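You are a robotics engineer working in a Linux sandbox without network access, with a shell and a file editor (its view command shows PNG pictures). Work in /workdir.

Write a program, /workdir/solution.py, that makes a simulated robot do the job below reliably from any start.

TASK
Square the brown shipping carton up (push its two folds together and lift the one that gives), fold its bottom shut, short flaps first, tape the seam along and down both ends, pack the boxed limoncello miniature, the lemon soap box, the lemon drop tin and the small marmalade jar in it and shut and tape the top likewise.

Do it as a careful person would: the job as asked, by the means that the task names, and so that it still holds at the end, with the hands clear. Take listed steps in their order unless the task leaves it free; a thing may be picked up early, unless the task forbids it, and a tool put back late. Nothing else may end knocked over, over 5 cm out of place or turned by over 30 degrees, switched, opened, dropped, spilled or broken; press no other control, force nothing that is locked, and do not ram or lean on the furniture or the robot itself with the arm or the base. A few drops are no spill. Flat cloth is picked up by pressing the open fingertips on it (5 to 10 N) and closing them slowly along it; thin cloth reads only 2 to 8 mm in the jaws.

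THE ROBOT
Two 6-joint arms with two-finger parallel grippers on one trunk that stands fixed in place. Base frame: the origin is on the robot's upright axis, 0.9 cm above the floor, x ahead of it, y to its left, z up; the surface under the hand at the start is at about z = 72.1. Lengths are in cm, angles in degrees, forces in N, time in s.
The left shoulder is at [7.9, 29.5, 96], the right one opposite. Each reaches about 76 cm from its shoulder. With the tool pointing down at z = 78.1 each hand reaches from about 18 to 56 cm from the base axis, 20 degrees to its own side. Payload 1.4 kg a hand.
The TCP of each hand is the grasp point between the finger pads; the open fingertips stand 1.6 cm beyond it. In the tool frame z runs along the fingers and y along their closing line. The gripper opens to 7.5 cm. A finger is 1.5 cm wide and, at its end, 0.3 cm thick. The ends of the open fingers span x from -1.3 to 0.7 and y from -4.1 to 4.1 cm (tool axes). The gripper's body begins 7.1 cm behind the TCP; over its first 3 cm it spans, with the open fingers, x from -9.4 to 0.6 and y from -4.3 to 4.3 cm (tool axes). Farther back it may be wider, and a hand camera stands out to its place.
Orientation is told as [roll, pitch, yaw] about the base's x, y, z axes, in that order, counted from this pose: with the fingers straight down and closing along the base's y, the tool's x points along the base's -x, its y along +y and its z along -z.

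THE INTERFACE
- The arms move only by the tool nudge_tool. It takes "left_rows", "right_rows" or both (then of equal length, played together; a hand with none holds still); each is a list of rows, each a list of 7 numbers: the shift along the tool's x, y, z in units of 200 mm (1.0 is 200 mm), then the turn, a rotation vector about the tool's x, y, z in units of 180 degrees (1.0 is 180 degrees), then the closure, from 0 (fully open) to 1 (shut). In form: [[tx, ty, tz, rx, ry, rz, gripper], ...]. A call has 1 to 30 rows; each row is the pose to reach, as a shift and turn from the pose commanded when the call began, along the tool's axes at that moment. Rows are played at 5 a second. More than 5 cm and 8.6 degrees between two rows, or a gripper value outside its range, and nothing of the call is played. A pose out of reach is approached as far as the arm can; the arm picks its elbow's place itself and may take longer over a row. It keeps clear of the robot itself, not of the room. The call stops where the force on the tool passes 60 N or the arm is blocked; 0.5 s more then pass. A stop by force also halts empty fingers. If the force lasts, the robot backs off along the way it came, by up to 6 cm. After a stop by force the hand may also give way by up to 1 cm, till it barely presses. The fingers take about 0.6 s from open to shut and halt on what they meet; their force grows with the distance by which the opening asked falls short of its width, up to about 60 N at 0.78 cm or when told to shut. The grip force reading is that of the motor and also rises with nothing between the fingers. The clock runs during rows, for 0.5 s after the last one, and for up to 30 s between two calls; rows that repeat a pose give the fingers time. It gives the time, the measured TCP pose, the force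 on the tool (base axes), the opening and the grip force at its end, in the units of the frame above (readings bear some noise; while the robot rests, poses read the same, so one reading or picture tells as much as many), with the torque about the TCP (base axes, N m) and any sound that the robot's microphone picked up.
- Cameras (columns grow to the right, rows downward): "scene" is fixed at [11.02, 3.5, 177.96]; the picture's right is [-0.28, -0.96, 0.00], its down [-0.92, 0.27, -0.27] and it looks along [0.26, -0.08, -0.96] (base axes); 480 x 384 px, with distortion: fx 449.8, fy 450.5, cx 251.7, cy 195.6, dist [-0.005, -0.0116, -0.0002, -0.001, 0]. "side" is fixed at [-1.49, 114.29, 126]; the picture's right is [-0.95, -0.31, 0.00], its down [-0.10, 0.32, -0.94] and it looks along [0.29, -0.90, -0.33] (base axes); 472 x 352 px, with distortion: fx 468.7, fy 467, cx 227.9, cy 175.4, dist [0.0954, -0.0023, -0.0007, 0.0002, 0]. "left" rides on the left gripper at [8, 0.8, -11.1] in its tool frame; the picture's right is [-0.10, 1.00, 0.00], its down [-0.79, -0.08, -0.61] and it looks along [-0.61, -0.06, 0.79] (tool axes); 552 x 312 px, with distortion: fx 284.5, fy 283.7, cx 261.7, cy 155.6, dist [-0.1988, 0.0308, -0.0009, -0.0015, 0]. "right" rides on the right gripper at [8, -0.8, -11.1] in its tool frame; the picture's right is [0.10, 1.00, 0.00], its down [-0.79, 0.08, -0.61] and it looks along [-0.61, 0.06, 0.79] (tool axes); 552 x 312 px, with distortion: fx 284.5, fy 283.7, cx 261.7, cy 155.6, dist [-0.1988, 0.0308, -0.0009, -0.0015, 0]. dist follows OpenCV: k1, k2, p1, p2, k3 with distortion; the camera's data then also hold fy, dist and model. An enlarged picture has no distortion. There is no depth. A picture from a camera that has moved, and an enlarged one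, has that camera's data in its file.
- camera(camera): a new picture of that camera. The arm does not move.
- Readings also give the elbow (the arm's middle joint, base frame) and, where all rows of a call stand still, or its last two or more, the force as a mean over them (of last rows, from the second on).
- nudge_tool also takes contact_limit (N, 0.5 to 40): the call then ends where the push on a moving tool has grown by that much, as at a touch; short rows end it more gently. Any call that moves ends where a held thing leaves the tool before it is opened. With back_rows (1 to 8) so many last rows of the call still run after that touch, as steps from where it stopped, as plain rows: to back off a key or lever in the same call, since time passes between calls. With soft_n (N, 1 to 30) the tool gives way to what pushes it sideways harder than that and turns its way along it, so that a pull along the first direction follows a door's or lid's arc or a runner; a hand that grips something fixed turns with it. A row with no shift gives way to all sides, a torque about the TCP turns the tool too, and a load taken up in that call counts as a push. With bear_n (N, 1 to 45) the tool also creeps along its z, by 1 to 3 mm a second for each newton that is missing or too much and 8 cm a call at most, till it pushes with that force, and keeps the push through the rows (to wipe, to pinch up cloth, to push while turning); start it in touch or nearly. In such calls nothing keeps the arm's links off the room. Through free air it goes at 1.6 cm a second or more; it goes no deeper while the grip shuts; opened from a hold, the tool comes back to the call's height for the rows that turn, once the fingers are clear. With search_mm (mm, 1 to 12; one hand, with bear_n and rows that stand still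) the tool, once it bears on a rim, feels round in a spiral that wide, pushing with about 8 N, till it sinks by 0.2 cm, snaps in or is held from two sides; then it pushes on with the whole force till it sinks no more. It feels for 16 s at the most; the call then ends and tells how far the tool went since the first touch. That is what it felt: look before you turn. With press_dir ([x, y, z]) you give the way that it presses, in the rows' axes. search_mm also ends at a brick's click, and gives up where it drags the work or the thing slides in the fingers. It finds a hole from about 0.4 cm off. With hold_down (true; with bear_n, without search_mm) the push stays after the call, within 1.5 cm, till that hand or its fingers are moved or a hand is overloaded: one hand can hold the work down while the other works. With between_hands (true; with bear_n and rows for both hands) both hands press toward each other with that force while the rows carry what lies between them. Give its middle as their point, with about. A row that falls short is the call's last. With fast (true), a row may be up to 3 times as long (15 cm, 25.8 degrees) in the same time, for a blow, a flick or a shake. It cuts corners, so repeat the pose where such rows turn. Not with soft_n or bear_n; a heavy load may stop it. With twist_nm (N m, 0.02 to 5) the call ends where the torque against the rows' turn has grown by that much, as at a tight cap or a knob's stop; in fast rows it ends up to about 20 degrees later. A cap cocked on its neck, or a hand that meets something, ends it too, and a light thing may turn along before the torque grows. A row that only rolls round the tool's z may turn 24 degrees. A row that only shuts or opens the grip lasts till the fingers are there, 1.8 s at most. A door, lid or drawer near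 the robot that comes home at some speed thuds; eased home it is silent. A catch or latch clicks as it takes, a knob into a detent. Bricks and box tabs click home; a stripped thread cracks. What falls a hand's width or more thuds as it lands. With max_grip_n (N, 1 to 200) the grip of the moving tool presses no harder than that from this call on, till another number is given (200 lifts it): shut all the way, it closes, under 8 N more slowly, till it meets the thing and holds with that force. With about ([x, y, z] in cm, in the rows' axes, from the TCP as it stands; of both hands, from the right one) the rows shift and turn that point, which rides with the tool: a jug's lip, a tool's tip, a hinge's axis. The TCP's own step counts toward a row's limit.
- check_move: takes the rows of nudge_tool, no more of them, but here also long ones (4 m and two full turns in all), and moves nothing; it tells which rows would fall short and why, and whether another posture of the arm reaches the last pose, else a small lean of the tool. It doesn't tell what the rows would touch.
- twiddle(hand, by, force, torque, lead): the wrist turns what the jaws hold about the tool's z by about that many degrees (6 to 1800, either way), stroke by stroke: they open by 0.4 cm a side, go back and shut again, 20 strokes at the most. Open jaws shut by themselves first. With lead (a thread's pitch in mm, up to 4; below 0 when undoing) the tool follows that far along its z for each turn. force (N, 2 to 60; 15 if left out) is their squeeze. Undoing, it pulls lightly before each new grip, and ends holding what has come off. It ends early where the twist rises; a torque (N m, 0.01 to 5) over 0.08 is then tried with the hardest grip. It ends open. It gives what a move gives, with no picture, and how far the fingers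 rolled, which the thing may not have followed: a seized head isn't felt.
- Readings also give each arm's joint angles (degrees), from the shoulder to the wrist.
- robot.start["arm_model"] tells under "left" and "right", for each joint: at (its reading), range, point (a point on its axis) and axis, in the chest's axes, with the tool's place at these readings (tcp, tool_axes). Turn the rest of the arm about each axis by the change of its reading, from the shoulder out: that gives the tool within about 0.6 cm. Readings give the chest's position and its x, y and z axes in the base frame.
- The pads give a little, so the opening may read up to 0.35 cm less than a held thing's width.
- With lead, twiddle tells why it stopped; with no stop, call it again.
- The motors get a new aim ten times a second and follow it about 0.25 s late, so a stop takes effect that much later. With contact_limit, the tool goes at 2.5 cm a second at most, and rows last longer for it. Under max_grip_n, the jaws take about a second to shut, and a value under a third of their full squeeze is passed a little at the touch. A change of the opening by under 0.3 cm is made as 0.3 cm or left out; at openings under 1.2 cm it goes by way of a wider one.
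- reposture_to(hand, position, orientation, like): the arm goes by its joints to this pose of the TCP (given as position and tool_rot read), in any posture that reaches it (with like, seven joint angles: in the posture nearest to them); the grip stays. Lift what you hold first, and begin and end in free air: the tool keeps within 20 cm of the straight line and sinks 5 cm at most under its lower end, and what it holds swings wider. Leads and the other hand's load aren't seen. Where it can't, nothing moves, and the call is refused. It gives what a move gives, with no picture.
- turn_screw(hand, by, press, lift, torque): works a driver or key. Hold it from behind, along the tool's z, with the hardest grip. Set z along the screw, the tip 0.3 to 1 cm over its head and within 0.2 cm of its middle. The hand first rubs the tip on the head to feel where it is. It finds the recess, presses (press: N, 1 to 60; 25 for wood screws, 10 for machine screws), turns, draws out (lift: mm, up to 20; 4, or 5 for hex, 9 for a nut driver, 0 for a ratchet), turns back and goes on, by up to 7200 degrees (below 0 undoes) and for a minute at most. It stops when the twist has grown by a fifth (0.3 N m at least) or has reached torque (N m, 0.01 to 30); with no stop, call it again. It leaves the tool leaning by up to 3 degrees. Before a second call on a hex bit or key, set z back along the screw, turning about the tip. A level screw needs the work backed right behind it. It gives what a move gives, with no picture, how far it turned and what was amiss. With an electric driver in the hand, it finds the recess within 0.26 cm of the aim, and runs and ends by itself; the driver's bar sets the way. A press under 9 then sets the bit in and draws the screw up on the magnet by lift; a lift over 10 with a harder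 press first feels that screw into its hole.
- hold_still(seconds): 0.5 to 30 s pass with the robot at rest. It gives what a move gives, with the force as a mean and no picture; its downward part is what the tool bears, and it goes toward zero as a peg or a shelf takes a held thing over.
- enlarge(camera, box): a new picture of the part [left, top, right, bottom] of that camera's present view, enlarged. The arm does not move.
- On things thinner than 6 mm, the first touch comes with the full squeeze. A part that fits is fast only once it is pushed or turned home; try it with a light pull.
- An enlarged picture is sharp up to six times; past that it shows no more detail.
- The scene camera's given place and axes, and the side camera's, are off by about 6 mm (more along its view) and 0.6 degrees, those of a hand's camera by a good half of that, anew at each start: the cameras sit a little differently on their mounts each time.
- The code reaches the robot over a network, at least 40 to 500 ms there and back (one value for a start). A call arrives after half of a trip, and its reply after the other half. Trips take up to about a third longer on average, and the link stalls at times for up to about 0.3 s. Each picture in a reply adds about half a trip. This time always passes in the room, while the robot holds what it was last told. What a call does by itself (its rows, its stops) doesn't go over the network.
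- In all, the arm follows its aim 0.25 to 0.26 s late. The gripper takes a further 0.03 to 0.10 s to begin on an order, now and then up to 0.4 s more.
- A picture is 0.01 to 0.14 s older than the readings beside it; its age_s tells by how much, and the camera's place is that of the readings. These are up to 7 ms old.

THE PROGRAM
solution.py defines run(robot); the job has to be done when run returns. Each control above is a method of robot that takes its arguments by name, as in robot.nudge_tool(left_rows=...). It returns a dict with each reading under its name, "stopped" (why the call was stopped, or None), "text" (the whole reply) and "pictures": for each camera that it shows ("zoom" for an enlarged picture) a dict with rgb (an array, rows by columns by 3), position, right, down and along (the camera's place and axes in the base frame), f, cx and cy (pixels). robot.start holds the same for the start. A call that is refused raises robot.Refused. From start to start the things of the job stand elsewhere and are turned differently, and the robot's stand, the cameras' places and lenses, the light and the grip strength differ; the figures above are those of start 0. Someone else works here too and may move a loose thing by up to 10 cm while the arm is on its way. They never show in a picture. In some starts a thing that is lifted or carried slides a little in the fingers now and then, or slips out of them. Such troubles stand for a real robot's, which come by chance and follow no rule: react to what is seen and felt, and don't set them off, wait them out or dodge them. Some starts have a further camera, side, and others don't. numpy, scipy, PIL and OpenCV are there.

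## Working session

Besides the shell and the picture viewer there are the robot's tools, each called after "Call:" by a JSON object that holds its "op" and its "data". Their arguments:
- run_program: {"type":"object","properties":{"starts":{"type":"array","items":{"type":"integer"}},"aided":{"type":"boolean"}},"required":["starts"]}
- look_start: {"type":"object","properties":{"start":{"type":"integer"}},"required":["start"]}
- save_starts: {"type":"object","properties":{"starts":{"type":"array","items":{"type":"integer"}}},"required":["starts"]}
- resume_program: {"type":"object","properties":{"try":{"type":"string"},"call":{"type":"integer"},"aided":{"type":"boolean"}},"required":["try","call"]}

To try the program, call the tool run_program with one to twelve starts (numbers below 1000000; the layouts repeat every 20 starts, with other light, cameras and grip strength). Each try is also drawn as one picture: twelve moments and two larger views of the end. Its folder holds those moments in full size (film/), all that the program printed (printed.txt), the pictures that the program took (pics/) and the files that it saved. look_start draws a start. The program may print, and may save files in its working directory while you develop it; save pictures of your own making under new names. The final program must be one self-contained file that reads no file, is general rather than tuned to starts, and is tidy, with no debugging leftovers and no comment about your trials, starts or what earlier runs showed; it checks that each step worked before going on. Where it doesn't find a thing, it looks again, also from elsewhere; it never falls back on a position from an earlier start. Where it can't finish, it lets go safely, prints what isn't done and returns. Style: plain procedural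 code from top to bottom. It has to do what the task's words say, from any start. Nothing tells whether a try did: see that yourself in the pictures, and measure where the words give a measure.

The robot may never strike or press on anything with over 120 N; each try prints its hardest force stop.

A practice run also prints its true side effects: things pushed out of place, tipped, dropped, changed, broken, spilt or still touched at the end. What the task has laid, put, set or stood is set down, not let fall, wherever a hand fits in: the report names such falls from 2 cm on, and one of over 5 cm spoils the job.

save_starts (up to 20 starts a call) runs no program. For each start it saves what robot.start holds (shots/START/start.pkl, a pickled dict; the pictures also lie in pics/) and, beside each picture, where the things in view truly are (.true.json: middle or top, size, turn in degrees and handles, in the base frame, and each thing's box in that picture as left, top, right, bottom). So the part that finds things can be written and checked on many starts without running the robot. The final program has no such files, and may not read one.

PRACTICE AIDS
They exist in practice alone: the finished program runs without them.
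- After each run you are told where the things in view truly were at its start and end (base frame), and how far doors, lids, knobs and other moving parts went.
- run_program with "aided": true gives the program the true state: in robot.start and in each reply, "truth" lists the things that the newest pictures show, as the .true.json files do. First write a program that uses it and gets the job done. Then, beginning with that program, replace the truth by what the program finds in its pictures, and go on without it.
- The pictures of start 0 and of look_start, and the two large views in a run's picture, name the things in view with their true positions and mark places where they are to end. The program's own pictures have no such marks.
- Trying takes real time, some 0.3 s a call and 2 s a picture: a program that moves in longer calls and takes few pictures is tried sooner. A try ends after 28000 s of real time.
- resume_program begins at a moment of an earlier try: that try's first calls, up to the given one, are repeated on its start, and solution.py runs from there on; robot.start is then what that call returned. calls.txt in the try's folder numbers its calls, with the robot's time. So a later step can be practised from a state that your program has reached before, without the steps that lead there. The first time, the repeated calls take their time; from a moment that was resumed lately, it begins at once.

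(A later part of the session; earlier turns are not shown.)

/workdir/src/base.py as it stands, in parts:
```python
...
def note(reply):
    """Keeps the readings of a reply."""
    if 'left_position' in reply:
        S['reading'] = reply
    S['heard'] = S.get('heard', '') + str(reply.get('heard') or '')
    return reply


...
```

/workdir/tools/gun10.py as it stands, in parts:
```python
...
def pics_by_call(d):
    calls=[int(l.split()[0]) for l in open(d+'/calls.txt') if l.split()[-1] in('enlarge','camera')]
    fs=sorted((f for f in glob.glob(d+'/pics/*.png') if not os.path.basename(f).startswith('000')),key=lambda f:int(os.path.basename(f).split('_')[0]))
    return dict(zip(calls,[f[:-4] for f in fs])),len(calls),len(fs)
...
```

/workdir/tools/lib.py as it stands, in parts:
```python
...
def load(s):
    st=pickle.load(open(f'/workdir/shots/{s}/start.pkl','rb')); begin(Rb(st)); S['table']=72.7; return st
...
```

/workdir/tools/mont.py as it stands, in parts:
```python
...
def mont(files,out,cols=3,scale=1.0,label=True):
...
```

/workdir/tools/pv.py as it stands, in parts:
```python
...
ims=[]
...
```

```bash
cd /workdir; cp solution.py /tmp/solution_127.py; rm -rf /tmp/src_127; cp -r src /tmp/src_127; cat runs/127_start207/calls.txt | awk '{printf "%s:%s:%s ", $1,$2,substr($4,1,3)} END{print ""}' | cut -c1-4200; cat tools/pv.py
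```

```text
1:2.4:nud 2:6.4:nud 3:6.5:cam 4:6.6:enl 5:8.0:enl 6:8.2:cam 7:17.5:enl 8:25.8:nud 9:26.9:hol 10:27.0:cam 11:34.9:nud 12:39.4:enl 13:74.3:nud 14:79.4:nud 15:81.6:nud 16:82.7:nud 17:83.7:nud 18:85.2:nud 19:86.4:nud 20:88.0:nud 21:89.2:nud 22:89.3:che 23:90.8:nud 24:90.8:che 25:92.3:nud 26:92.4:che 27:93.8:nud 28:93.9:che 29:94.7:nud 30:95.5:nud 31:95.6:che 32:97.8:nud 33:98.0:che 34:99.3:nud 35:104.6:nud 36:105.6:nud 37:109.2:nud 38:109.3:enl 39:110.6:enl 40:141.9:nud 41:143.0:hol 42:143.1:cam 43:145.0:nud 44:146.1:hol 45:146.1:cam 46:148.2:nud 47:149.3:hol 48:149.4:cam 49:151.4:nud 50:152.5:hol 51:152.6:cam 52:155.7:nud 53:156.8:hol 54:156.8:cam 55:158.5:nud 56:159.6:hol 57:159.7:cam 58:162.3:nud 59:163.4:hol 60:163.5:cam 61:165.0:nud 62:166.1:hol 63:166.2:cam 64:168.2:nud 65:169.3:hol 66:169.4:cam 67:174.8:nud 68:181.0:nud 69:182.1:hol 70:182.1:cam 71:185.2:nud 72:186.3:hol 73:186.4:cam 74:188.6:nud 75:189.7:hol 76:189.8:cam 77:191.9:nud 78:192.9:hol 79:193.0:cam 80:198.5:nud 81:199.6:hol 82:199.7:cam 83:201.5:nud 84:202.6:hol 85:202.7:cam 86:205.2:nud 87:206.3:hol 88:206.4:cam 89:208.4:nud 90:209.5:hol 91:209.6:cam 92:212.6:nud 93:213.6:hol 94:213.7:cam 95:217.4:nud 96:217.5:enl 97:218.6:enl 98:230.3:cam 99:238.8:enl 100:246.7:nud 101:247.8:hol 102:247.8:cam 103:257.1:nud 104:258.1:hol 105:258.2:cam 106:263.3:nud 107:264.4:hol 108:264.5:cam 109:273.3:nud 110:274.4:hol 111:274.5:cam 112:280.5:nud 113:281.6:hol 114:281.7:cam 115:286.4:nud 116:287.5:hol 117:287.6:cam 118:292.4:nud 119:293.2:nud 120:294.4:nud 121:295.2:nud 122:296.0:nud 123:297.2:nud 124:298.0:nud 125:302.4:nud 126:303.2:rep 127:303.3:enl 128:304.6:enl 129:304.8:cam 130:312.7:enl 131:320.1:nud 132:321.1:hol 133:321.2:cam 134:329.9:nud 135:331.0:hol 136:331.1:cam 137:335.8:nud 138:336.9:hol 139:337.1:cam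 140:345.6:nud 141:346.6:hol 142:346.7:cam 143:352.4:nud 144:353.4:hol 145:353.6:cam 146:358.1:nud 147:359.2:hol 148:359.2:cam 149:363.8:nud 150:364.6:nud 151:365.8:nud 152:366.6:nud 153:367.4:nud 154:368.6:nud 155:369.4:nud 156:373.6:nud 157:374.4:rep 158:374.4:enl 159:375.6:enl 160:375.8:cam 161:383.2:enl 162:390.5:nud 163:391.6:hol 164:391.7:cam 165:400.3:nud 166:401.5:hol 167:401.6:cam 168:406.3:nud 169:407.4:hol 170:407.5:cam 171:415.9:nud 172:416.9:hol 173:417.0:cam 174:422.7:nud 175:423.8:hol 176:423.9:cam 177:428.3:nud 178:429.4:hol 179:429.5:cam 180:434.1:nud 181:434.9:nud 182:436.1:nud 183:436.9:nud 184:437.8:nud 185:438.9:nud 186:439.7:nud 187:444.0:nud 188:444.8:rep 189:444.9:enl 190:446.1:enl 191:446.2:cam 192:454.1:enl 193:461.9:nud 194:463.0:hol 195:463.0:cam 196:472.3:nud 197:473.4:hol 198:473.5:cam 199:478.3:nud 200:479.4:hol 201:479.5:cam 202:487.8:nud 203:488.9:hol 204:488.9:cam 205:494.9:nud 206:496.0:hol 207:496.1:cam 208:500.7:nud 209:501.8:hol 210:501.9:cam 211:506.3:nud 212:507.1:nud 213:508.4:nud 214:509.1:nud 215:510.2:nud 216:511.4:nud 217:512.1:nud 218:516.5:nud 219:517.4:rep 220:518.4:nud 221:518.4:enl 222:519.6:enl 223:519.8:cam 224:527.4:enl 225:535.0:nud 226:536.1:hol 227:536.2:cam 228:545.1:nud 229:546.2:hol 230:546.2:cam 231:551.2:nud 232:552.3:hol 233:552.4:cam 234:561.2:nud 235:562.3:hol 236:562.4:cam 237:568.4:nud 238:569.5:hol 239:569.6:cam 240:574.8:nud 241:575.9:hol 242:576.1:cam 243:581.3:nud 244:582.1:nud 245:583.4:nud 246:584.2:nud 247:585.0:nud 248:586.1:nud 249:587.0:nud 250:591.4:nud 251:592.2:rep 
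import sys
_a=sys.argv
__name__='x'; exec(open('/workdir/tools/gun10.py').read())
ims=[]
d='/workdir/runs/'+_a[1]; P,a,b=pics_by_call(d); print(a,b)
ns=[n for n in P if int(_a[2])<=n<=int(_a[3])]; print(ns)
for n in ns[:int(_a[4]) if len(_a)>4 else 16]:
    im=cv2.resize(cv2.imread(P[n]+'.png'),(380,280)); cv2.putText(im,'%d'%(n),(5,20),0,0.6,(0,0,255),2); ims.append(im)
mont(ims,'/tmp/m.png',4)
```

View /workdir/runs/127_start207/film.png

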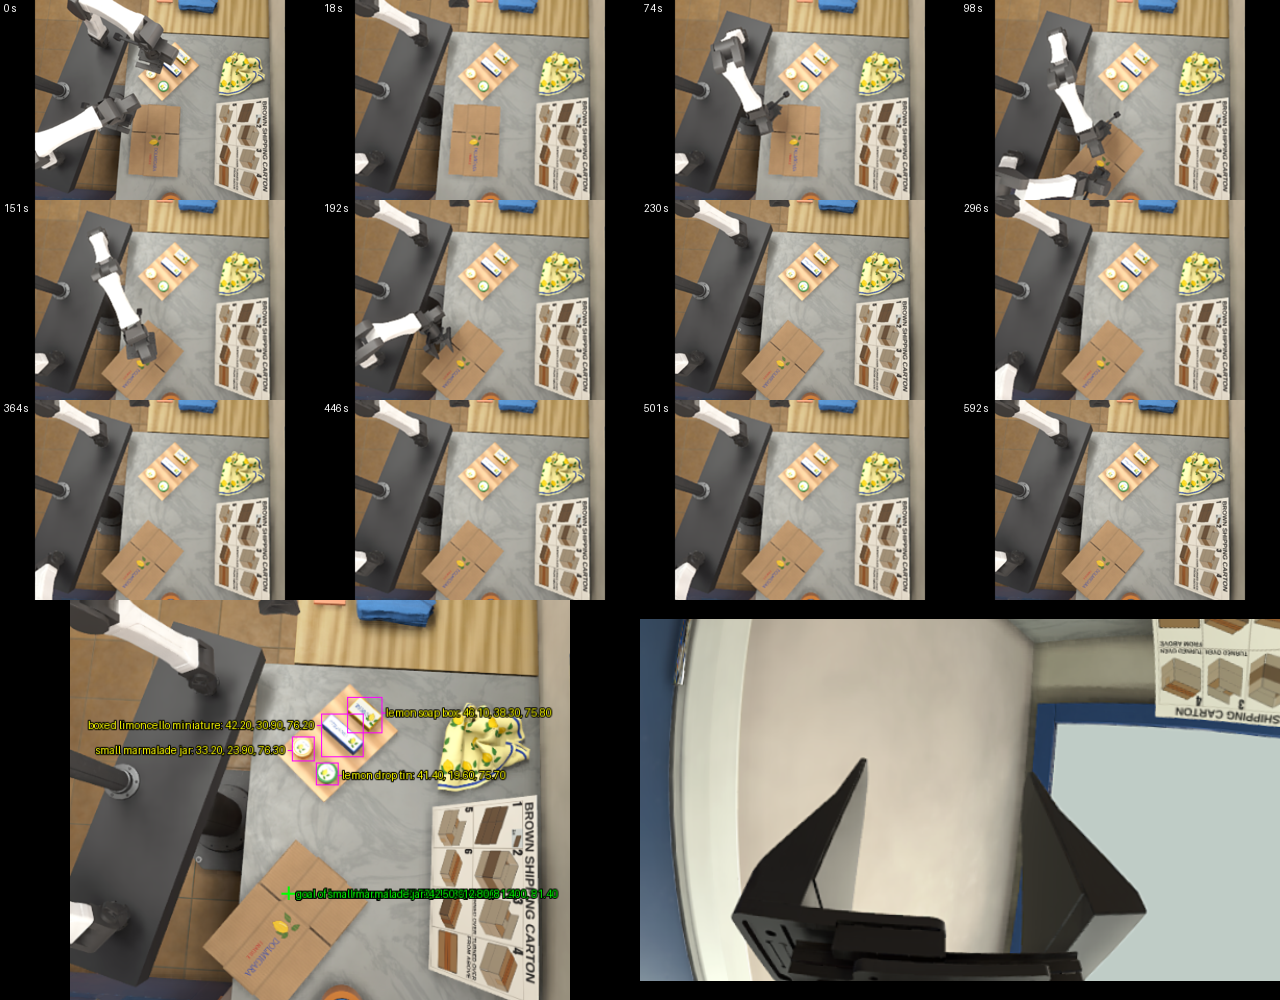

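```bash
cd /workdir && sed -n '/^def play/,/^def follow/p' src/base.py; sed -n '/^def feel_along/,/^def place_flat/p' src/square.py; grep -n "^def " src/survey.py src/see.py src/find.py | tr '\n' ' '
```

```text
def play(paths, gaps=None, **options):
    """Plays tool poses (base frame, five a second)."""
    count = max(len(p) for p in paths.values())
    gaps = {hand: (gaps or {}).get(hand, S['gap'][hand]) for hand in paths}
    paths = {hand: within_reach(hand, path)[np.minimum(np.arange(count), len(path) - 1)] for hand, path in paths.items()}
    for first in range(0, count, 30):
        aims, rows = {hand: path[first:first + 30] for hand, path in paths.items()}, {}
        for hand, aim in aims.items():
            steps = inv(S['sent'][hand]) @ as_read(hand, aim)
            closure = np.full(len(aim), np.clip(1 - gaps[hand] / FULL_GAP, 0, 1))
            rows[hand + '_rows'] = np.column_stack([steps[:, :3, 3] / 20, rotvec(steps[:, :3, :3]) / 180, closure]).tolist()
        if arms_apart(*(aims.get(hand, S['aim'][hand]) for hand in HANDS)).min() < 8 and falls_short(S['robot'].check_move(**rows)):
            raise Failed('the arms would meet')
        for hand, aim in aims.items():
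            S['aim'][hand], S['sent'][hand], S['gap'][hand] = aim[-1], as_read(hand, aim[-1]), gaps[hand]
        reply = note(S['robot'].nudge_tool(**rows, **options))
        if reply['stopped'] or falls_short(reply):
            for hand in paths:
                S['aim'][hand], S['sent'][hand] = measured(hand), read_pose(hand)
                if not reply['stopped']:
                    take_bearings(hand)
            if "robot's body" in reply['text'] and S['leeway'] < 2.5:
                S['leeway'] += 0.5
            elif 'left the tool' not in reply['text']:
                raise Failed('a hand met something')
            check_loads()
            done = first + min(np.linalg.norm(aim - S['aim'][hand], axis=(1, 2)).argmin() for hand, aim in aims.items())
            return move(wait=2, **{hand: list(path[done:]) for hand, path in paths.items()})
        check_loads()


def move(speed=15.0, turn_speed=40.0, gaps=None, wait=0, options=None, **goals):
    """Takes one hand or both together along straight lines through the given poses."""
    goals = {hand: g if isinstance(g, list) else [g] for hand, g in goals.items()}
    paths = {hand: [] for hand in goals}
    last = {hand: S['aim'][hand] for hand in goals}
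    for k in range(max(len(g) for g in goals.values())):
        ends = {hand: g[min(k, len(g) - 1)] for hand, g in goals.items()}
        lengths = [apart(last[hand], ends[hand]) for hand in goals]
        n = max(1, *(math.ceil(max(d * 5 / speed, a * 5 / turn_speed) - 1e-6) for d, a in lengths))
        for hand in goals:
            paths[hand] += [between(last[hand], ends[hand], (i + 1) / n) for i in range(n)]
        last = ends
    for hand in goals:
        paths[hand] += [last[hand]] * wait
    play(paths, gaps, **(options or {}))


def follow(speed=6.0, hindrance=99.0, **paths):
def feel_along(paths, newtons):
    """The closed fingers go down till they bear on what is under them, and pull along their paths unless they jam."""
    for hand in paths:
        travel(hand, eased(hand, shifted(paths[hand][0], 4 * UP)), 0.1)
    pulls, rises = dict.fromkeys(paths, np.zeros(3)), dict.fromkeys(paths, 0.5)
    for k in (0, 0, 0, 1, 1, 2, 3, 4, 5, 6, 6, 6):
        move(speed=5, **{hand: pressing(hand, shifted(path[k], rises[hand] * UP), (pulls[hand] - newtons * UP, TIP)) for hand, path in paths.items()})
        for hand, path in paths.items():
            short = at(path[k], TIP) - at(measured(hand), TIP)
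            pulls[hand], rises[hand] = np.clip(pulls[hand] + short * (1.3, 1.3, 0), -9, 9), max(-short[2] - 0.4 * (k == 0), -2.5)
        if max(np.linalg.norm(S['reading'][hand + '_force']) for hand in paths) > 31:
            break
    move(speed=8, **{hand: [measured(hand), eased(hand, shifted(measured(hand), 5 * UP))] for hand in paths})


def place_flat_carton(tolerance):
src/survey.py:8:def note_carton(K, angle, folds=None): src/survey.py:14:def note_thing(name, G): src/survey.py:20:def boxes_but(*names): src/survey.py:24:def on_bench(p): src/survey.py:28:def underlay(p): src/survey.py:34:def views_on(middle, radius): src/survey.py:50:def apart_from(view, name): src/survey.py:58:def in_sight(view, name, G, parts): src/survey.py:67:def seek(name, middle, reach, views=()): src/survey.py:87:def see_thing(name, reach=15): src/survey.py:94:def glance_at(name): src/survey.py:102:def see_close(hand, name): src/survey.py:114:def see_flat_carton(middle, reach, height_spread=0.01): src/survey.py:125:def see_bench_edge(view): src/survey.py:139:def survey(): src/survey.py:160:def outline(low, high, z=0.5): src/survey.py:166:def room_for(places, points, overhang, *ignored): src/survey.py:175:def grid_of(*values): src/survey.py:179:def bench_pose(place): src/see.py:3:def project(view, points, camera=None): src/see.py:15:def sample(image, pixels, outside=0): src/see.py:28:def paint(mask, view, points): src/see.py:36:def camera_pose(view): src/see.py:41:def view_of(picture, owner): src/see.py:65:def look(camera='scene', middle=None, radius=26.0): src/see.py:82:def from_above(view, image, height, outside=0): src/see.py:87:def sum_over(image, kernel): src/see.py:93:def cast(eye, targets, boxes): src/see.py:105:def edge_marks(view, camera, boxes): src/see.py:134:def mark_places(boxes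, which, local): src/see.py:139:def edge_scores(view, pixels, normal, cues, reach): src/see.py:148:def best_shift(scores, slopes, middle, spread): src/see.py:163:def fit_edges(model, guess, spread, views, reaches=(30, 12, 3, 2)): src/find.py:6:def lying(x, y, yaw, angle, table): src/find.py:11:def fingertip_pixels(views): src/find.py:26:def viewpoints(hand, target, count): src/find.py:43:def look_from(hand, T): src/find.py:49:def small_move(v): src/find.py:53:def note_errors(hand, errors): src/find.py:59:def adjust(K, views, reaches): src/find.py:95:def park(*hands): src/find.py:108:def calibrate(): 
```

```bash
cd /workdir && sed -n 28,158p src/survey.py; sed -n '/^def viewpoints/,/^def small_move/p;/^def park/,/^def calibrate/p' src/find.py; python3 tools/pv.py 127_start207 6 135 60 >/dev/null; python3 - <<'E'
import sys
sys.argv=['x']
__name__='x'; exec(open('/workdir/tools/gun10.py').read())
P,a,b=pics_by_call('/workdir/runs/127_start207'); ims=[]
for n in (6,10,98,102,105,108,111,114,117):
    im=cv2.resize(cv2.imread(P[n]+'.png'),(380,230)); cv2.putText(im,'%d'%(n),(5,20),0,0.6,(0,0,255),2); ims.append(im)
    import json; j=json.load(open(P[n]+'.json')); print(n,j['position'],j['along'])
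mont(ims,'/tmp/m.png',3)
E
```

```text
def underlay(p):
    """The point of the board or else of the bench that lies under a point."""
    p = on_bench(p)
    return p + sum(box[1] * UP for box in S['things'].get('board', ()) if box_distance(p, box) < 0)


def views_on(middle, radius):
    """Views of a place, which may be changed meanwhile: the scene camera's, then the hands' of it and of what is hidden round it."""
    park(*HANDS)
    view, ring = look('scene', middle, radius), middle + [radius / 2 * toward(a) for a in range(0, 360, 60)]
    yield view
    unseen = ring[sample(view['hidden'], project(view, ring)[0], 1) > 0]
    for hand in sorted(HANDS, key=lambda h: -SIDE[h] * middle[1]):
        last = middle.copy()
        for aim in [last, *unseen]:
            yield from (look_from(hand, T) for T in viewpoints(hand, aim, 3 if aim is last else 1))
            if np.linalg.norm(middle - last) > 3:
                last = middle.copy()
                yield from (look_from(hand, T) for T in viewpoints(hand, last, 3))
        park(hand)


def apart_from(view, name):
    """The view, with the other known things that might be mistaken for this one hidden."""
    hidden = view['hidden'].copy()
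    for T, half in boxes_but(name, 'board', 'leaflet', 'carton' if name == 'flat carton' else None):
        paint(hidden, view, at(T, CUBE * half))
    return {**view, 'hidden': hidden}


def in_sight(view, name, G, parts):
    """Whether the view shows the body or the top of a find. The gun's roll is round, so its blue handle has to show."""
    body = parts[0][1]
    top = 0.25 * body.mean(0) + 0.75 * body[body[:, 0] > body[:, 0].mean()].mean(0) if name == 'gun' else parts[-1][1].mean(0)
    pixels = project(view, at(G, [body.mean(0), top]))[0]
    blue = sample(view['warmth'], pixels) < np.median(view['warmth']) - 0.2
    return ((sample(view['hidden'], pixels, 1) == 0) & (blue | (name != 'gun'))).any()


def seek(name, middle, reach, views=()):
    """The pose of a thing that is within reach of a point. New views are taken till one shows it well, or several agree on it."""
    middle, finds = np.array(middle), []
    for view in itertools.chain(views, views_on(middle, reach + 8)):
        score, G, parts = spot(apart_from(view, name), name, [middle], reach)
        if S.get('verbose', 0) > (score > ALIKE[name] and parts is LOOKS[name][1] and view['owner'] == 'scene'): print('   seek', name, view['owner'], '%.2f' % score, fm(G[:3, 3]), '%.0f' % heading(G[:3, 0]), in_sight(view, name, G, parts), len(parts))  #dev
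        if in_sight(view, name, G, parts):
            finds.append((score, G, parts))
            agreeing = [find for find in finds if apart(find[1], G)[0] < 2]
            score, G, parts = max(agreeing, key=lambda find: find[0])
            if score > ALIKE[name] - 0.05 * min(len(agreeing) - 1, 3):
                S['sizes'][name] = np.ptp(parts[0][1], axis=0).round(2)
                S['looks'][name] = [known is parts for known in LOOKS[name][1:]].index(True)
                park(*HANDS)
                return G
        elif score > ALIKE[name]:
            middle[:] = G[:3, 3]
    raise Failed('the %s is not to be seen' % name)


def see_thing(name, reach=15):
    """Finds a thing again, on the board or on the bench."""
    G = seek(name, underlay(S['poses'][name][:3, 3]), reach)
    under = underlay(G[:3, 3])
    note_thing(name, G if abs(G[2, 3] - under[2]) < 0.3 else seek(name, under, 3))


def glance_at(name):
    """Notes where a thing lies now, if the scene camera shows it."""
    middle = underlay(S['poses'][name][:3, 3])
    score, G, _ = spot(apart_from(look('scene', middle, 23), name), name, [middle], 15)
    if score > ALIKE[name]:
        note_thing(name, pose(underlay(G[:3, 3]), G[:3, :3]))


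def see_close(hand, name):
    """The hand's camera looks at the thing that it is about to take; tells whether this lies about where it was."""
    before, view = S['poses'][name], look(hand)
    score, G, _ = spot(apart_from(view, name), name, [before[:3, 3]], 11)
    keep_close(view, name, before, score, G)  #dev
    distance, angle = apart(G, before)
    there = distance < 1.8 and (score > 0.48 if name in GOODS else score > 0.3 and (angle < 25 or score < 0.5))
    if there and name in GOODS:
        note_thing(name, pose(G[:3, 3], before[:3, :3]))
    return there


def see_flat_carton(middle, reach, height_spread=0.01):
    """Finds the flat carton; its size in the picture tells the bench's height."""
    G = seek('flat carton', middle, reach)
    view = look('scene', G[:3, 3])
    found = fit_edges(lambda v: (list(panels(lying(*v[:3], FLAT_ANGLE, v[3]), FLAT_ANGLE).values()), [view['pose']]),
                      (*G[:2, 3], heading(G[:3, 0]), S['table']), (1, 1, 3, height_spread), [view], (20, 8, 3, 2))[0]
    S['table'] = found[3]
    note_carton(lying(*found[:3], FLAT_ANGLE, found[3]), FLAT_ANGLE)
    return view


def see_bench_edge(view):
    """The line that best parts the grey bench top from what is in front of it: its normal and distance."""
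    seen = from_above(view, view['hidden'], S['table'], 1) == 0
    tint = from_above(view, tints(view['rgb']), S['table'])
    tint -= np.median(tint[seen & (np.abs(MAP[..., :2] - (52, -30)) < (18, 35)).all(-1)], 0)
    grey = (np.abs(tint[..., 1:].sum(-1)) < 0.15) & (np.abs(tint[..., 1]) < 0.08) & (tint[..., 0] > -0.25)
    near = (np.abs(MAP[..., :2] - (25, -22)) < (25, 42)).all(-1)
    votes, lines = np.where(seen, 2.0 * grey - 1, -0.02)[near], []
    for yaw in range(-40, 41):
        counts, steps = np.histogram(MAP[near] @ -toward(yaw), 160, (-80, 0), weights=votes)
        lines.append((counts.cumsum().max(), yaw, -steps[1 + counts.cumsum().argmax()]))
    return toward(max(lines)[1]), max(lines)[2]


def survey():
    """Finds all that lies round the flat carton."""
    park(*HANDS)
    view, middle = look(), on_bench(S['carton'][:3, 3])
    for box in S['things']['carton']:
        paint(view['hidden'], view, at(box[0], CUBE * box[1]))
    score, G, _ = spot(view, 'leaflet', [on_bench((x, y)) for x in (58, 74, 90) for y in range(-52, 30, 16)], 12, range(-140, -39, 8))
    if S.get('verbose', 0) > (score > 0.35): print('   leaflet %.2f' % score, fm(G[:3, 3]), '%.0f' % heading(G[:3, 0]))  #dev
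    if score > 0.3:
        note_thing('leaflet', G)
    note_thing('gun', seek('gun', middle - (0, 35, 0), 42, [view]))
    beside = seek('soap box', middle + (0, 35, 0.85), 38, [view])[:3, 3]
    views = [look('scene', beside, 30)]
    for name in GOODS:
        note_thing(name, seek(name, beside, 27, views))
        paint(view['hidden'], view, at(S['poses'][name], 1.2 * LOOKS[name][1][0][1]))
    note_thing('board', spot(view, 'board', [on_bench(np.mean([S['poses'][name][:3, 3] for name in GOODS], 0))], 9)[1])
    paint(view['hidden'], view, at(S['poses']['board'], LOOKS['board'][1][0][1]))
    S['edge'] = see_bench_edge(view)

def viewpoints(hand, target, count):
    """Clear hand poses, as unlike each other as may be, from which the hand's camera sees a point."""
    q = np.random.default_rng(0).uniform((-40, -30, 35, -75, 30, -105), (85, 80, 150, 78, 150, 105), (250000, 6))
    T = tool_pose(hand, q)
    sight = target - T[:, :3, 3] - T[:, :3, :3] @ vec(8, 0, -11.1)
    far = np.linalg.norm(sight, axis=1)
    good = ((T[:, :3, :3] @ unit((-0.5, 0, 0.87)) * sight).sum(1) > 0.99 * far) & (far > 25) & (far < 36) & (-sight[:, 2] > 0.6 * far)
    q, T = q[good], T[good]
    q = q[(clearance(hand, T, FULL_GAP)[1] > 5) & (np.abs(solve_arm(hand, T)[0] - q).max(1) < 1)]
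    if len(q) < count:
        return tool_pose(hand, q)
    picks = [np.argmin(q[:, 5])]
    while len(picks) < count:
        picks.append(np.argmax(np.linalg.norm((q[:, None] - q[picks]) / q.std(0), axis=2).min(1)))
    return tool_pose(hand, q[sorted(picks, key=lambda i: q[i, 5])])


def look_from(hand, T):
    travel(hand, T, FULL_GAP)
    note(S['robot'].hold_still(seconds=0.5))
    return look(hand)


def small_move(v):
def park(*hands):
    """Takes the hands out of the view, giving all things a wide berth. A hand that a stop has put off its aim is set right there."""
    for hand in hands:
        T = tool_pose(hand, vec(-25, -25, 85, 70, 90, 0))
        if apart(T, S['aim'][hand])[0] > 3:
            if clearance(hand, S['aim'][hand])[1] < 5:
                move(speed=22, **{hand: way_out(hand, 6)})
            travel(hand, T, margin=6)
            if (apart(T, measured(hand)) > vec(1.1, 4)).any():
                print('   bearings', hand, fm(apart(T, measured(hand))))  #dev
                take_bearings(hand)


def calibrate():
6 [50.03, -1.16, 180.03] [-0.0401, 0.1249, -0.9914]
10 [54.76, -48.36, 103.49] [-0.2532, 0.1719, -0.952]
98 [50.03, -1.16, 180.03] [-0.0401, 0.1249, -0.9914]
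102 [39.75, -44.07, 104.61] [0.117, -0.3416, -0.9325]
105 [39.38, -42.15, 103.74] [0.0378, -0.5167, -0.8553]
108 [43.95, -30.2, 94.83] [0.0345, -0.8727, -0.4871]
111 [50.35, -68.52, 94.57] [0.5016, 0.4821, -0.7183]
114 [32.54, -64.54, 94.59] [-0.275, 0.2609, -0.9254]
117 [32.42, -64.75, 101.11] [-0.1589, -0.0164, -0.9871]
```

View /tmp/m.png

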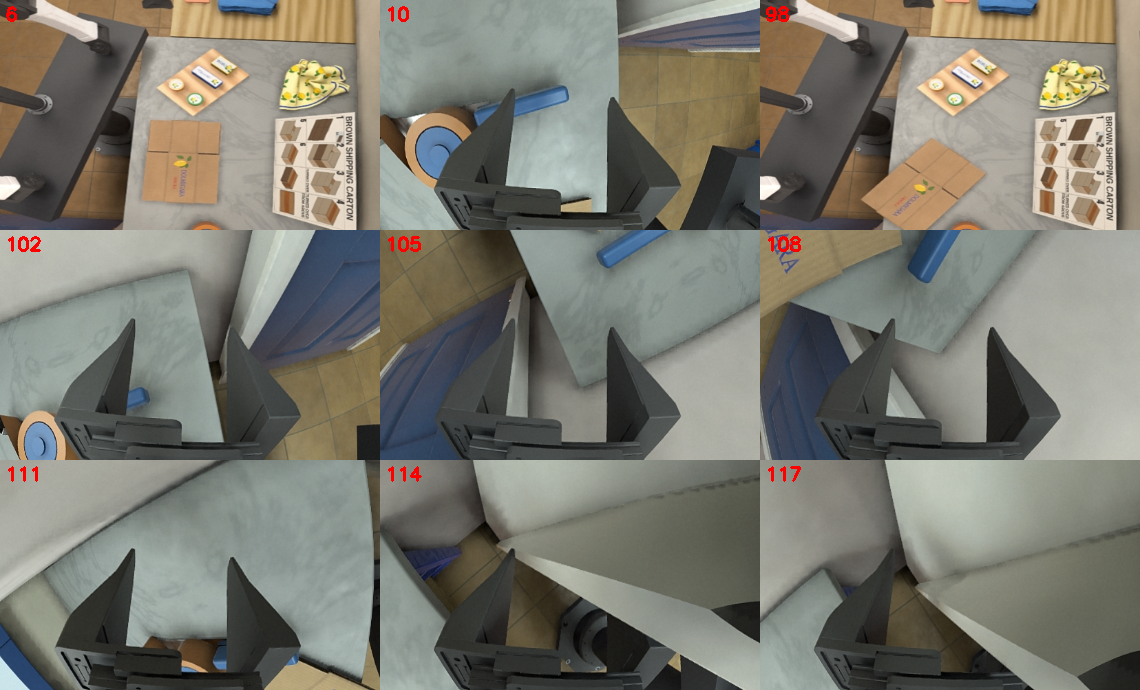

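View /workdir/runs/127_start211/film.png

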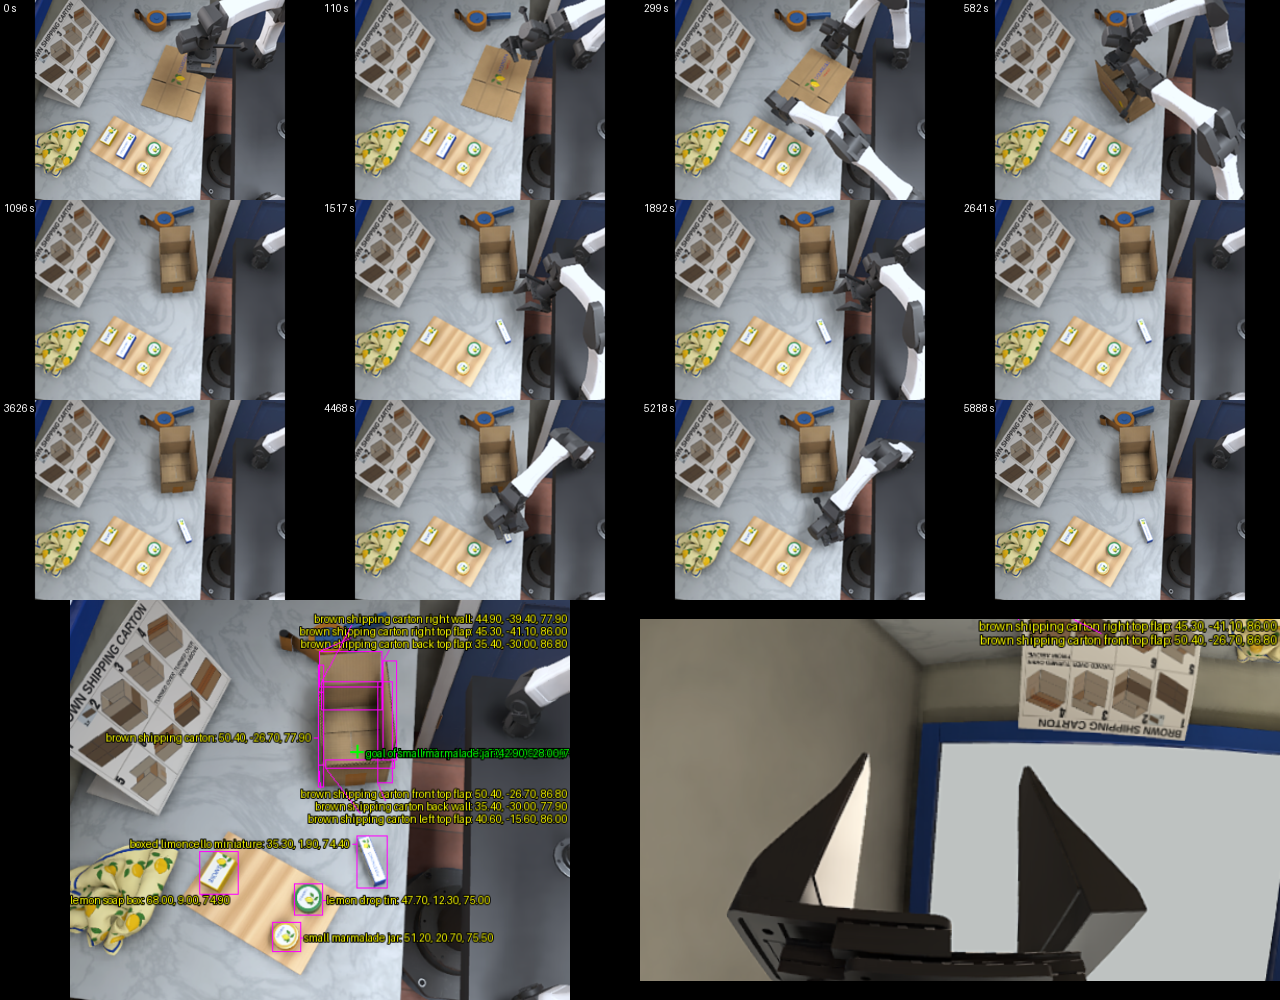

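```bash
cd /workdir && cat src/pack.py
```

```text
# ---------------------------------------------------------------- packing

BERTHS = {'limoncello': (-2.6, -4.0), 'soap box': (-5.5, 1.3), 'jar': (1.9, 1.3), 'tin': (-5.0, 1.0)}
STURDY, FRAIL = ('jar', 'tin'), 'limoncello'
PITCHES, TILTS = np.arange(-54, 37, 6), np.arange(-20, 21, 5)


def berth(name):
    """Where in the carton a thing is to lie; the end under the right flap stays free, so that this flap can be creased."""
    K, (along, across) = S['carton'], BERTHS[name]
    level = S['sizes']['soap box'][2] if name == 'tin' else 0
    return pose(at(K, (along, BOARD + level - HEIGHT / 2, across)), rot(UP, heading(K[:3, 0])))


def over_carton(point, margin):
    return (np.abs(at(inv(S['carton']), point)[::2]) < vec(LENGTH, WIDTH) / 2 + margin).all()


def raised(hand, T, rises):
    """Tool poses so far straight above each of these."""
    above = pose(T[..., None, :3, 3] + np.outer(rises, UP), T[..., None, :3, :3])
    return np.where((np.array(rises) > 1)[:, None, None], eased(hand, above), above)


def fitting_opening(name):
    """The widest opening with which the fingers fit in between a box and its neighbours."""
    width = S['sizes'][name][1]
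    room = room_for(S['poses'][name], grid_of((-2, 0, 2), (-width / 2, width / 2), 2), 99, name, 'board')
    return FULL_GAP if name in STURDY else min(width + max(room - 0.3, 1.1), FULL_GAP)


def holds(hand, name, places, pitches, tilts, rises, opening):
    """For each of these poses of a thing and each pitch of the fingers: the merit of the best hold on it, and its tool pose."""
    length, width, height = S['sizes'][name]
    grid = np.stack(np.meshgrid(pitches, tilts, range(0, 360, 15 if length == width else 180), indexing='ij'), -1).reshape(-1, 3)
    R = FINGERS_DOWN @ Rotation.from_euler('yxz', grid, degrees=True).as_matrix()
    tip = np.maximum(min(height - 2.8, 1.3), 0.6 + np.abs(R[:, 2, 1]) * opening / 2)
    overlap = height - tip - np.abs(R[:, 2, 1]) * width / 2
    liking = 3 * np.minimum(overlap - 1.8, 0) - np.abs(grid[:, 0] - 15) / 200 + np.minimum(grid[:, 0] + 20, 0) / 12
    liking -= (grid[:, 1] / 10) ** 2 if opening > width + 1 else np.abs(grid[:, 1]) / 20
    T = np.array(places)[:, None] @ pose(np.outer(tip, UP) - R @ TIP + (R @ vec(0.5, 0, 1.1)) * vec(1, 1, 0), R)
    merit = merits(hand, raised(hand, T.reshape(-1, 4, 4), rises), enough=1.5, opening=opening, boxes=boxes_but(name), touching=True, partner=False)
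    merit = (merit.reshape(T.shape[:2]) + liking).reshape(len(places), len(pitches), -1)
    return merit.max(2), np.take_along_axis(T.reshape(*merit.shape, 4, 4), merit.argmax(2)[..., None, None, None], 2)[:, :, 0]


def best_transfer(hand, name, places, bonus=0.0):
    """The best way for a hand to take a thing to one of these places: merit, the place, and the tool poses at both ends."""
    takes, starts = holds(hand, name, [S['poses'][name]], PITCHES, TILTS, (0, 3, 7), fitting_opening(name))
    many = len(places) > 1
    able = np.argsort(-takes[0])[:4 if many else None]
    puts, ends = holds(hand, name, places, PITCHES[able], (-10, 0, 10) if many else TILTS, (0, 5, 10), S['sizes'][name][1] + 1)
    merit = np.minimum(takes[:, able], puts) + 0.2 * (takes[:, able] + puts) + np.reshape(bonus, (-1, 1))
    i, k = np.unravel_index(merit.argmax(), merit.shape)
    if S.get('verbose'): print('  ', name, hand, 'take %.1f put %.1f pitch %d' % (takes[0, able[k]], puts[i, k], PITCHES[able[k]]))  #dev
    return merit[i, k], places[i], starts[0, able[k]], ends[i, k]


def staging_places(name):
    """Free places for a thing, and how well the right hand could pack it from each."""
    length, width, _ = S['sizes'][name]
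    spots = grid_of(range(24, 60, 3), range(-24, 12, 3), range(0, 1 if length == width else 180, 20))
    spots = spots[(np.linalg.norm(spots[:, :2] - FEET['right'][:2], axis=1) < 53) & (np.linalg.norm(spots[:, :2] - FEET['left'][:2], axis=1) < 64)]
    places, rim = bench_pose(spots), outline(-S['sizes'][name] / 2, S['sizes'][name] / 2)
    room = room_for(places, rim, -1, name, 'board')
    board, half = S['things']['board'][0]
    off_board = box_distance(np.array([at(G, rim) for G in places]), (board, half + 9 * UP))
    places[:, :3, 3] = [underlay(G[:3, 3]) for G in places]
    free = (room > 1.5) & ((off_board.min(1) > 1.5) | (off_board.max(1) < -0.5))
    pitches = PITCHES[np.argsort(-holds('right', name, [berth(name)], PITCHES, TILTS, (0, 5, 10), width + 1)[0][0])[:3]]
    ease = holds('right', name, places[free], pitches, [0], (0, 7), FULL_GAP)[0].max(1) + 0.1 * np.minimum(room[free], 4)
    best = np.argsort(-ease)[:150]
    return places[free][best], 2 * np.minimum(ease[best] - 1.6, 0)


def set_down(hand, name, place, T):
    way = raised(hand, T, (19, 14, 10, 7, 4.5, 2, 0.6, -0.1) if over_carton(place[:3, 3], 0) else (6, 2, 0.6, -0.1))
    if name == 'jar' and over_carton(place[:3, 3], 0):
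        way[:-2, :3, 3] += S['carton'][:3, 0]
    travel(hand, way[0])
    follow(**{hand: way})
    print('gap %.2f' % gap(hand), end=' '); dbg('at', hand, TIP, place)  #dev
    note_thing(name, place)
    release(hand, gap(hand) + 1.2, way[-3::-1])


def exact_size(name):
    """A thing's size to a hair: that at which its likeness peaks in the scene camera's view, where edges look a little drawn in."""
    G, scales = S['poses'][name], np.arange(0.9, 1.111, 0.015)
    view, parts = look('scene', G[:3, 3], 23), LOOKS[name][1 + S['looks'][name]]
    scores = [match(view, name, parts, G[:3, 3], 0.5, 0.05, heading(G[:3, 0]) + vec(-1, 0, 1), [scale])[0] for scale in scales]
    k = np.clip(np.argmax(scores), 3, 11)
    a, b, _ = np.polyfit(scales[k - 3:k + 4], scores[k - 3:k + 4], 2)
    return GOODS[name] * np.clip(1.012 * -b / (2 * a), 0.92, 1.08) if max(scores) > ALIKE[name] and a < 0 else S['sizes'][name]


def squeeze(hand, name):
    """Closes on a thing. The force limit is passed at the touch, so on the frail box the jaws are only asked a little past its width."""
    for opening in S['sizes'][name][1] - vec(0.32, 0.45) if name == FRAIL else [0]:
        grip(1, **{hand: fitting_opening(name)})
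        grip(8, {'max_grip_n': 12 if name in STURDY else 7.8}, **{hand: opening})
        if grip_force(hand) > 3:
            break


def transfer(hand, name, place, start, end, wary):
    """Takes a thing up and sets it down elsewhere; tells whether it did."""
    (length, width, height), G = S['sizes'][name], S['poses'][name]
    travel(hand, eased(hand, shifted(start, 4 * UP) @ pose((0, 0, -4))), FULL_GAP)
    if not see_close(hand, name) and wary:
        return False
    start, G = S['poses'][name] @ inv(G) @ start, S['poses'][name]
    grip(1, **{hand: fitting_opening(name)})
    astride = follow(hindrance=1.3, **{hand: raised(hand, start, (6, 3.5, 0, 0))})
    if astride:
        squeeze(hand, name)
    print('   grip %.2f/%.0f' % (gap(hand), grip_force(hand)), end=' '); dbg('at', hand, TIP, S['poses'][name], ' ')  #dev
    if not (astride and 0.75 < gap(hand) / width < 1.2 + 0.3 * (name in STURDY)):
        release(hand, FULL_GAP, raised(hand, start, (3, 7)))
        return False
    del S['things'][name]
    S['taken'] = hand, name, G, start
    S['held'][hand] = np.array([(*at(inv(start) @ G, (x * (length - width) / 2, 0, height / 2)), 0.6 * width) for x in (-1, 0, 1)])
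    move(speed=8, **{hand: list(raised(hand, start, (3, 7)))})
    set_down(hand, name, place, end)
    return True


def shoves(name):
    """For each way to push a thing low on its side: the thing's poses, and the places of the fingertip."""
    G, size = S['poses'][name], S['sizes'][name]
    for turn in range(0, 360, 30 if size[0] == size[1] else 90):
        F, (depth, span) = G @ pose(R=rot(UP, turn)), size[:2] if turn % 180 == 0 else size[1::-1]
        for offset, distance in itertools.product([0.01] + [span / 2 - 1.4, 1.4 - span / 2] * int(span > 7), (2.5, 4, 6)):
            pivot = -size[:2] @ size[:2] / 14.5 / offset
            way = [turned(F, at(F, (0, pivot, 0)), UP, math.degrees(t * distance / (pivot - offset))) for t in (0, 0, 0, 0.5, 1, 1)]
            yield np.array(way) @ inv(F) @ G, [at(T, (-depth / 2 - off, offset, z)) for T, off, z in zip(way, (1.4, 1.4, 0.3, 0.3, 0.3, 1), (6, 1, 1, 1, 1, 6))]


def shove(name):
    """A fingertip pushes or turns a thing, if it can be taken better after that; tells whether it did."""
    size, (ways, points) = S['sizes'][name], map(np.array, zip(*shoves(name)))
    places = np.array([ways[0, 0], *ways[:, -1]])
    ease = np.max([np.maximum(holds(hand, name, places, PITCHES, TILTS, (0, 7), FULL_GAP)[0].max(1),
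                              -np.linalg.norm(places[:, :3, 3] - FEET[hand], axis=1) / 3) for hand in HANDS], 0)
    gain = ease[1:] - ease[0] + np.minimum(room_for(ways[:, -1], outline(-size / 2, size / 2), -1, name, 'board') - 0.5, 0)
    turns, plans = slanted(range(0, 360, 15), range(8, 66, 8), range(0, 360, 30)), []
    for i, hand in itertools.product(np.argsort(-gain)[:10], HANDS):
        paths = placed(points[i], turns)
        k, merit = choose(hand, paths, gain[i], 1, opening=0.1, touching=True, partner=False, boxes=boxes_but(name) + [(ways[i] @ pose(size * UP / 2), size / 2)])
        plans.append((merit, hand, paths[k], ways[i, -1]))
    merit, hand, path, goal = max(plans, key=lambda plan: plan[0])
    print('   shove', name, hand, '%.1f' % merit, fm(goal[:2, 3] - ways[0, 0, :2, 3]), '%.0f' % apart(goal, ways[0, 0])[1])  #dev
    if merit < 1.6:
        return False
    travel(hand, path[0], 0.1)
    follow(4, **{hand: path[1:]})
    note_thing(name, goal)
    return True


def find_fallen(name):
    """Finds a thing that has slipped out of a hand; tells whether it lies in the carton."""
    hand = S['taken'][0]
    below = at(measured(hand), TIP)
    release(hand, S['sizes'][name][1] + 1.2, raised(hand, measured(hand), (3, 6)))
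    if over_carton(below, -2):
        return True
    note_thing(name, pose(underlay(below)))
    try:
        see_thing(name, 28)
    except Failed:
        if not over_carton(below, 5):
            raise
        return True
    return False


def pack_thing(name):
    """The right hand packs a thing; if it can't take it well where it lies, the thing is first laid elsewhere."""
    for attempt in range(8):
        see_carton()
        for neighbour in (good for good in GOODS if good in S['poses'] and good != name):
            glance_at(neighbour)
        see_thing(name)
        if name == FRAIL:
            S['sizes'][name] = exact_size(name)
            print('   width %.2f true %.2f' % (S['sizes'][name][1], max(TRUTH['boxed limoncello miniature']['size']) / 3 if TRUTH else 0))  #dev
        hand, (merit, *plan) = 'right', best_transfer('right', name, [berth(name)])
        direct = merit > -0.1 - 0.3 * attempt
        if not direct:
            places, ease = staging_places(name)
            hand, (merit, *plan) = max(((h, best_transfer(h, name, places, ease)) for h in HANDS), key=lambda way: way[1][0])
        try:
            if merit < -0.8 - 0.3 * attempt and shove(name):
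                continue
            if transfer(hand, name, *plan, attempt < 3) and direct:
                look('right'); true_good(name, True)  #dev
                return
        except Slipped:
            if find_fallen(name):
                return
    raise Failed('the %s cannot be packed' % name)


def pack_goods():
    stand_carton('top')
    flaps = [(wall, 'top') for wall in SHORT]
    for _ in range(2):
        if max(S['folds'].get(flap, 0) for flap in flaps) > -12:
            push_flaps(SHORT, 'top', -55)
            see_carton(flaps=flaps)
    shift_carton('top', free_place(vec(43, -28, -80), (4, 4, 8)))
    for name in BERTHS:
        if name in S['poses']:
            pack_thing(name)
            S['poses'].pop(name)
            S['things'].pop(name, None)
```

```bash
cd /workdir && cat > /tmp/cl.sh <<'E'
awk -v a=$2 -v b=$3 '$2>=a && $2<=b {printf "%s:%.1f%s ", $1,$2-p,($4=="nudge_tool"?"":substr($4,1,3))} {p=$2} END{print ""}' runs/$1/calls.txt
E
bash /tmp/cl.sh 127_start211 1085 1700
```

```text
473:1.1 474:1.4 475:1.1 476:2.2 477:1.7 478:1.9 479:3.0 480:0.4enl 481:0.6enl 482:0.7enl 483:2.0enl 484:1.8enl 485:1.8enl 486:2.4enl 487:11.5 488:0.4cam 489:2.9 490:1.4 491:1.4 492:1.5 493:1.0 494:1.1 495:4.8 496:2.1 497:4.7 498:1.0 499:1.7 500:1.2 501:1.5 502:1.1 503:1.6 504:1.9 505:1.4 506:5.1 507:0.3enl 508:0.7enl 509:2.0enl 510:1.7enl 511:1.9enl 512:7.6enl 513:10.6 514:0.4cam 515:7.5 516:1.3 517:1.4 518:1.5 519:1.0 520:1.1 521:4.5 522:2.8 523:1.3 524:5.0 525:2.0 526:2.4hol 527:1.0 528:1.7 529:1.6 530:5.3 531:0.3enl 532:16.7 533:1.3hol 534:0.4cam 535:15.8 536:0.3enl 537:0.7enl 538:1.9enl 539:1.6enl 540:1.8enl 541:13.7 542:1.3hol 543:0.4cam 544:13.7 545:0.4enl 546:10.9 547:0.4cam 548:8.4 549:1.3 550:1.4 551:1.5 552:1.0 553:1.1 554:4.8 555:1.4 556:5.1 557:2.1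 558:2.4hol 559:1.0 560:1.7 561:1.6 562:5.2 563:0.4enl 564:15.8 565:1.4hol 566:0.3cam 567:15.8 568:0.3enl 569:0.6enl 570:1.9enl 571:1.6enl 572:1.7enl 573:14.2 574:1.3hol 575:0.3cam 576:13.7 577:0.3enl 578:10.8 579:0.3cam 580:8.4 581:1.2 582:1.5 583:1.4 584:1.1 585:1.0 586:4.9 587:1.2 588:5.0 589:2.1 590:2.3hol 591:1.0 592:1.7 593:1.6 594:5.3 595:0.3enl 596:15.6 597:1.4hol 598:0.3cam 599:15.4 600:0.3enl 601:0.7enl 602:1.9enl 603:1.6enl 604:1.8enl 605:14.0 606:1.3hol 607:0.3cam 608:14.3 609:0.3enl 610:10.5 611:0.3cam 612:8.0 613:1.3 614:1.4 615:1.6 616:1.1 617:1.0 618:4.9 619:1.2 620:5.1 621:2.0 622:2.4hol 623:1.0 624:1.6 625:1.7 626:5.2 627:0.3enl 628:16.2 629:1.3hol 630:0.3cam 631:16.1 632:0.3enl 633:0.7enl 634:2.2enl 635:1.7enl 636:1.9enl 637:15.0 638:1.3hol 639:0.4cam 640:15.1 641:0.4enl 642:11.5 643:0.4cam 644:8.4 645:1.3 646:1.4 647:1.5 648:1.1 649:1.0 650:4.9 651:1.4 652:4.9 653:2.0 654:2.4hol 
```

```bash
cd /workdir && cat > /tmp/pk.py <<'E'
import sys,json
_a=sys.argv; sys.argv=['x']
__name__='x'; exec(open('/workdir/tools/gun10.py').read())
P,a,b=pics_by_call('/workdir/runs/'+_a[1]); ims=[]
for n in map(int,_a[2:]):
    im=cv2.resize(cv2.imread(P[n]+'.png'),(380,260)); cv2.putText(im,'%d'%(n),(5,20),0,0.6,(0,0,255),2); ims.append(im)
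    j=json.load(open(P[n]+'.json')); print(n,P[n].split('/')[-1],j['position'],j['along'])
mont(ims,'/tmp/m.png',4 if len(ims)>6 else 3)
E
python3 /tmp/pk.py 127_start211 486 488 511 514 531 534 543 547
```

```text
486 530_zoom [40.79, 36.78, 177.36] [0.0553, -0.4315, -0.9004]
488 532_left [61.54, 21.34, 94.91] [-0.146, -0.6726, -0.7255]
511 556_zoom [40.79, 36.78, 177.36] [0.0553, -0.4315, -0.9004]
514 559_right [41.74, -7.39, 92.21] [-0.401, 0.642, -0.6535]
531 577_zoom [40.79, 36.78, 177.36] [0.0553, -0.4315, -0.9004]
534 580_left [34.41, -8.29, 106.8] [-0.1069, 0.2465, -0.9633]
543 589_left [34.45, -8.27, 106.57] [-0.1098, 0.2478, -0.9626]
547 594_right [41.9, -7.58, 92.44] [-0.3654, 0.6644, -0.652]
```

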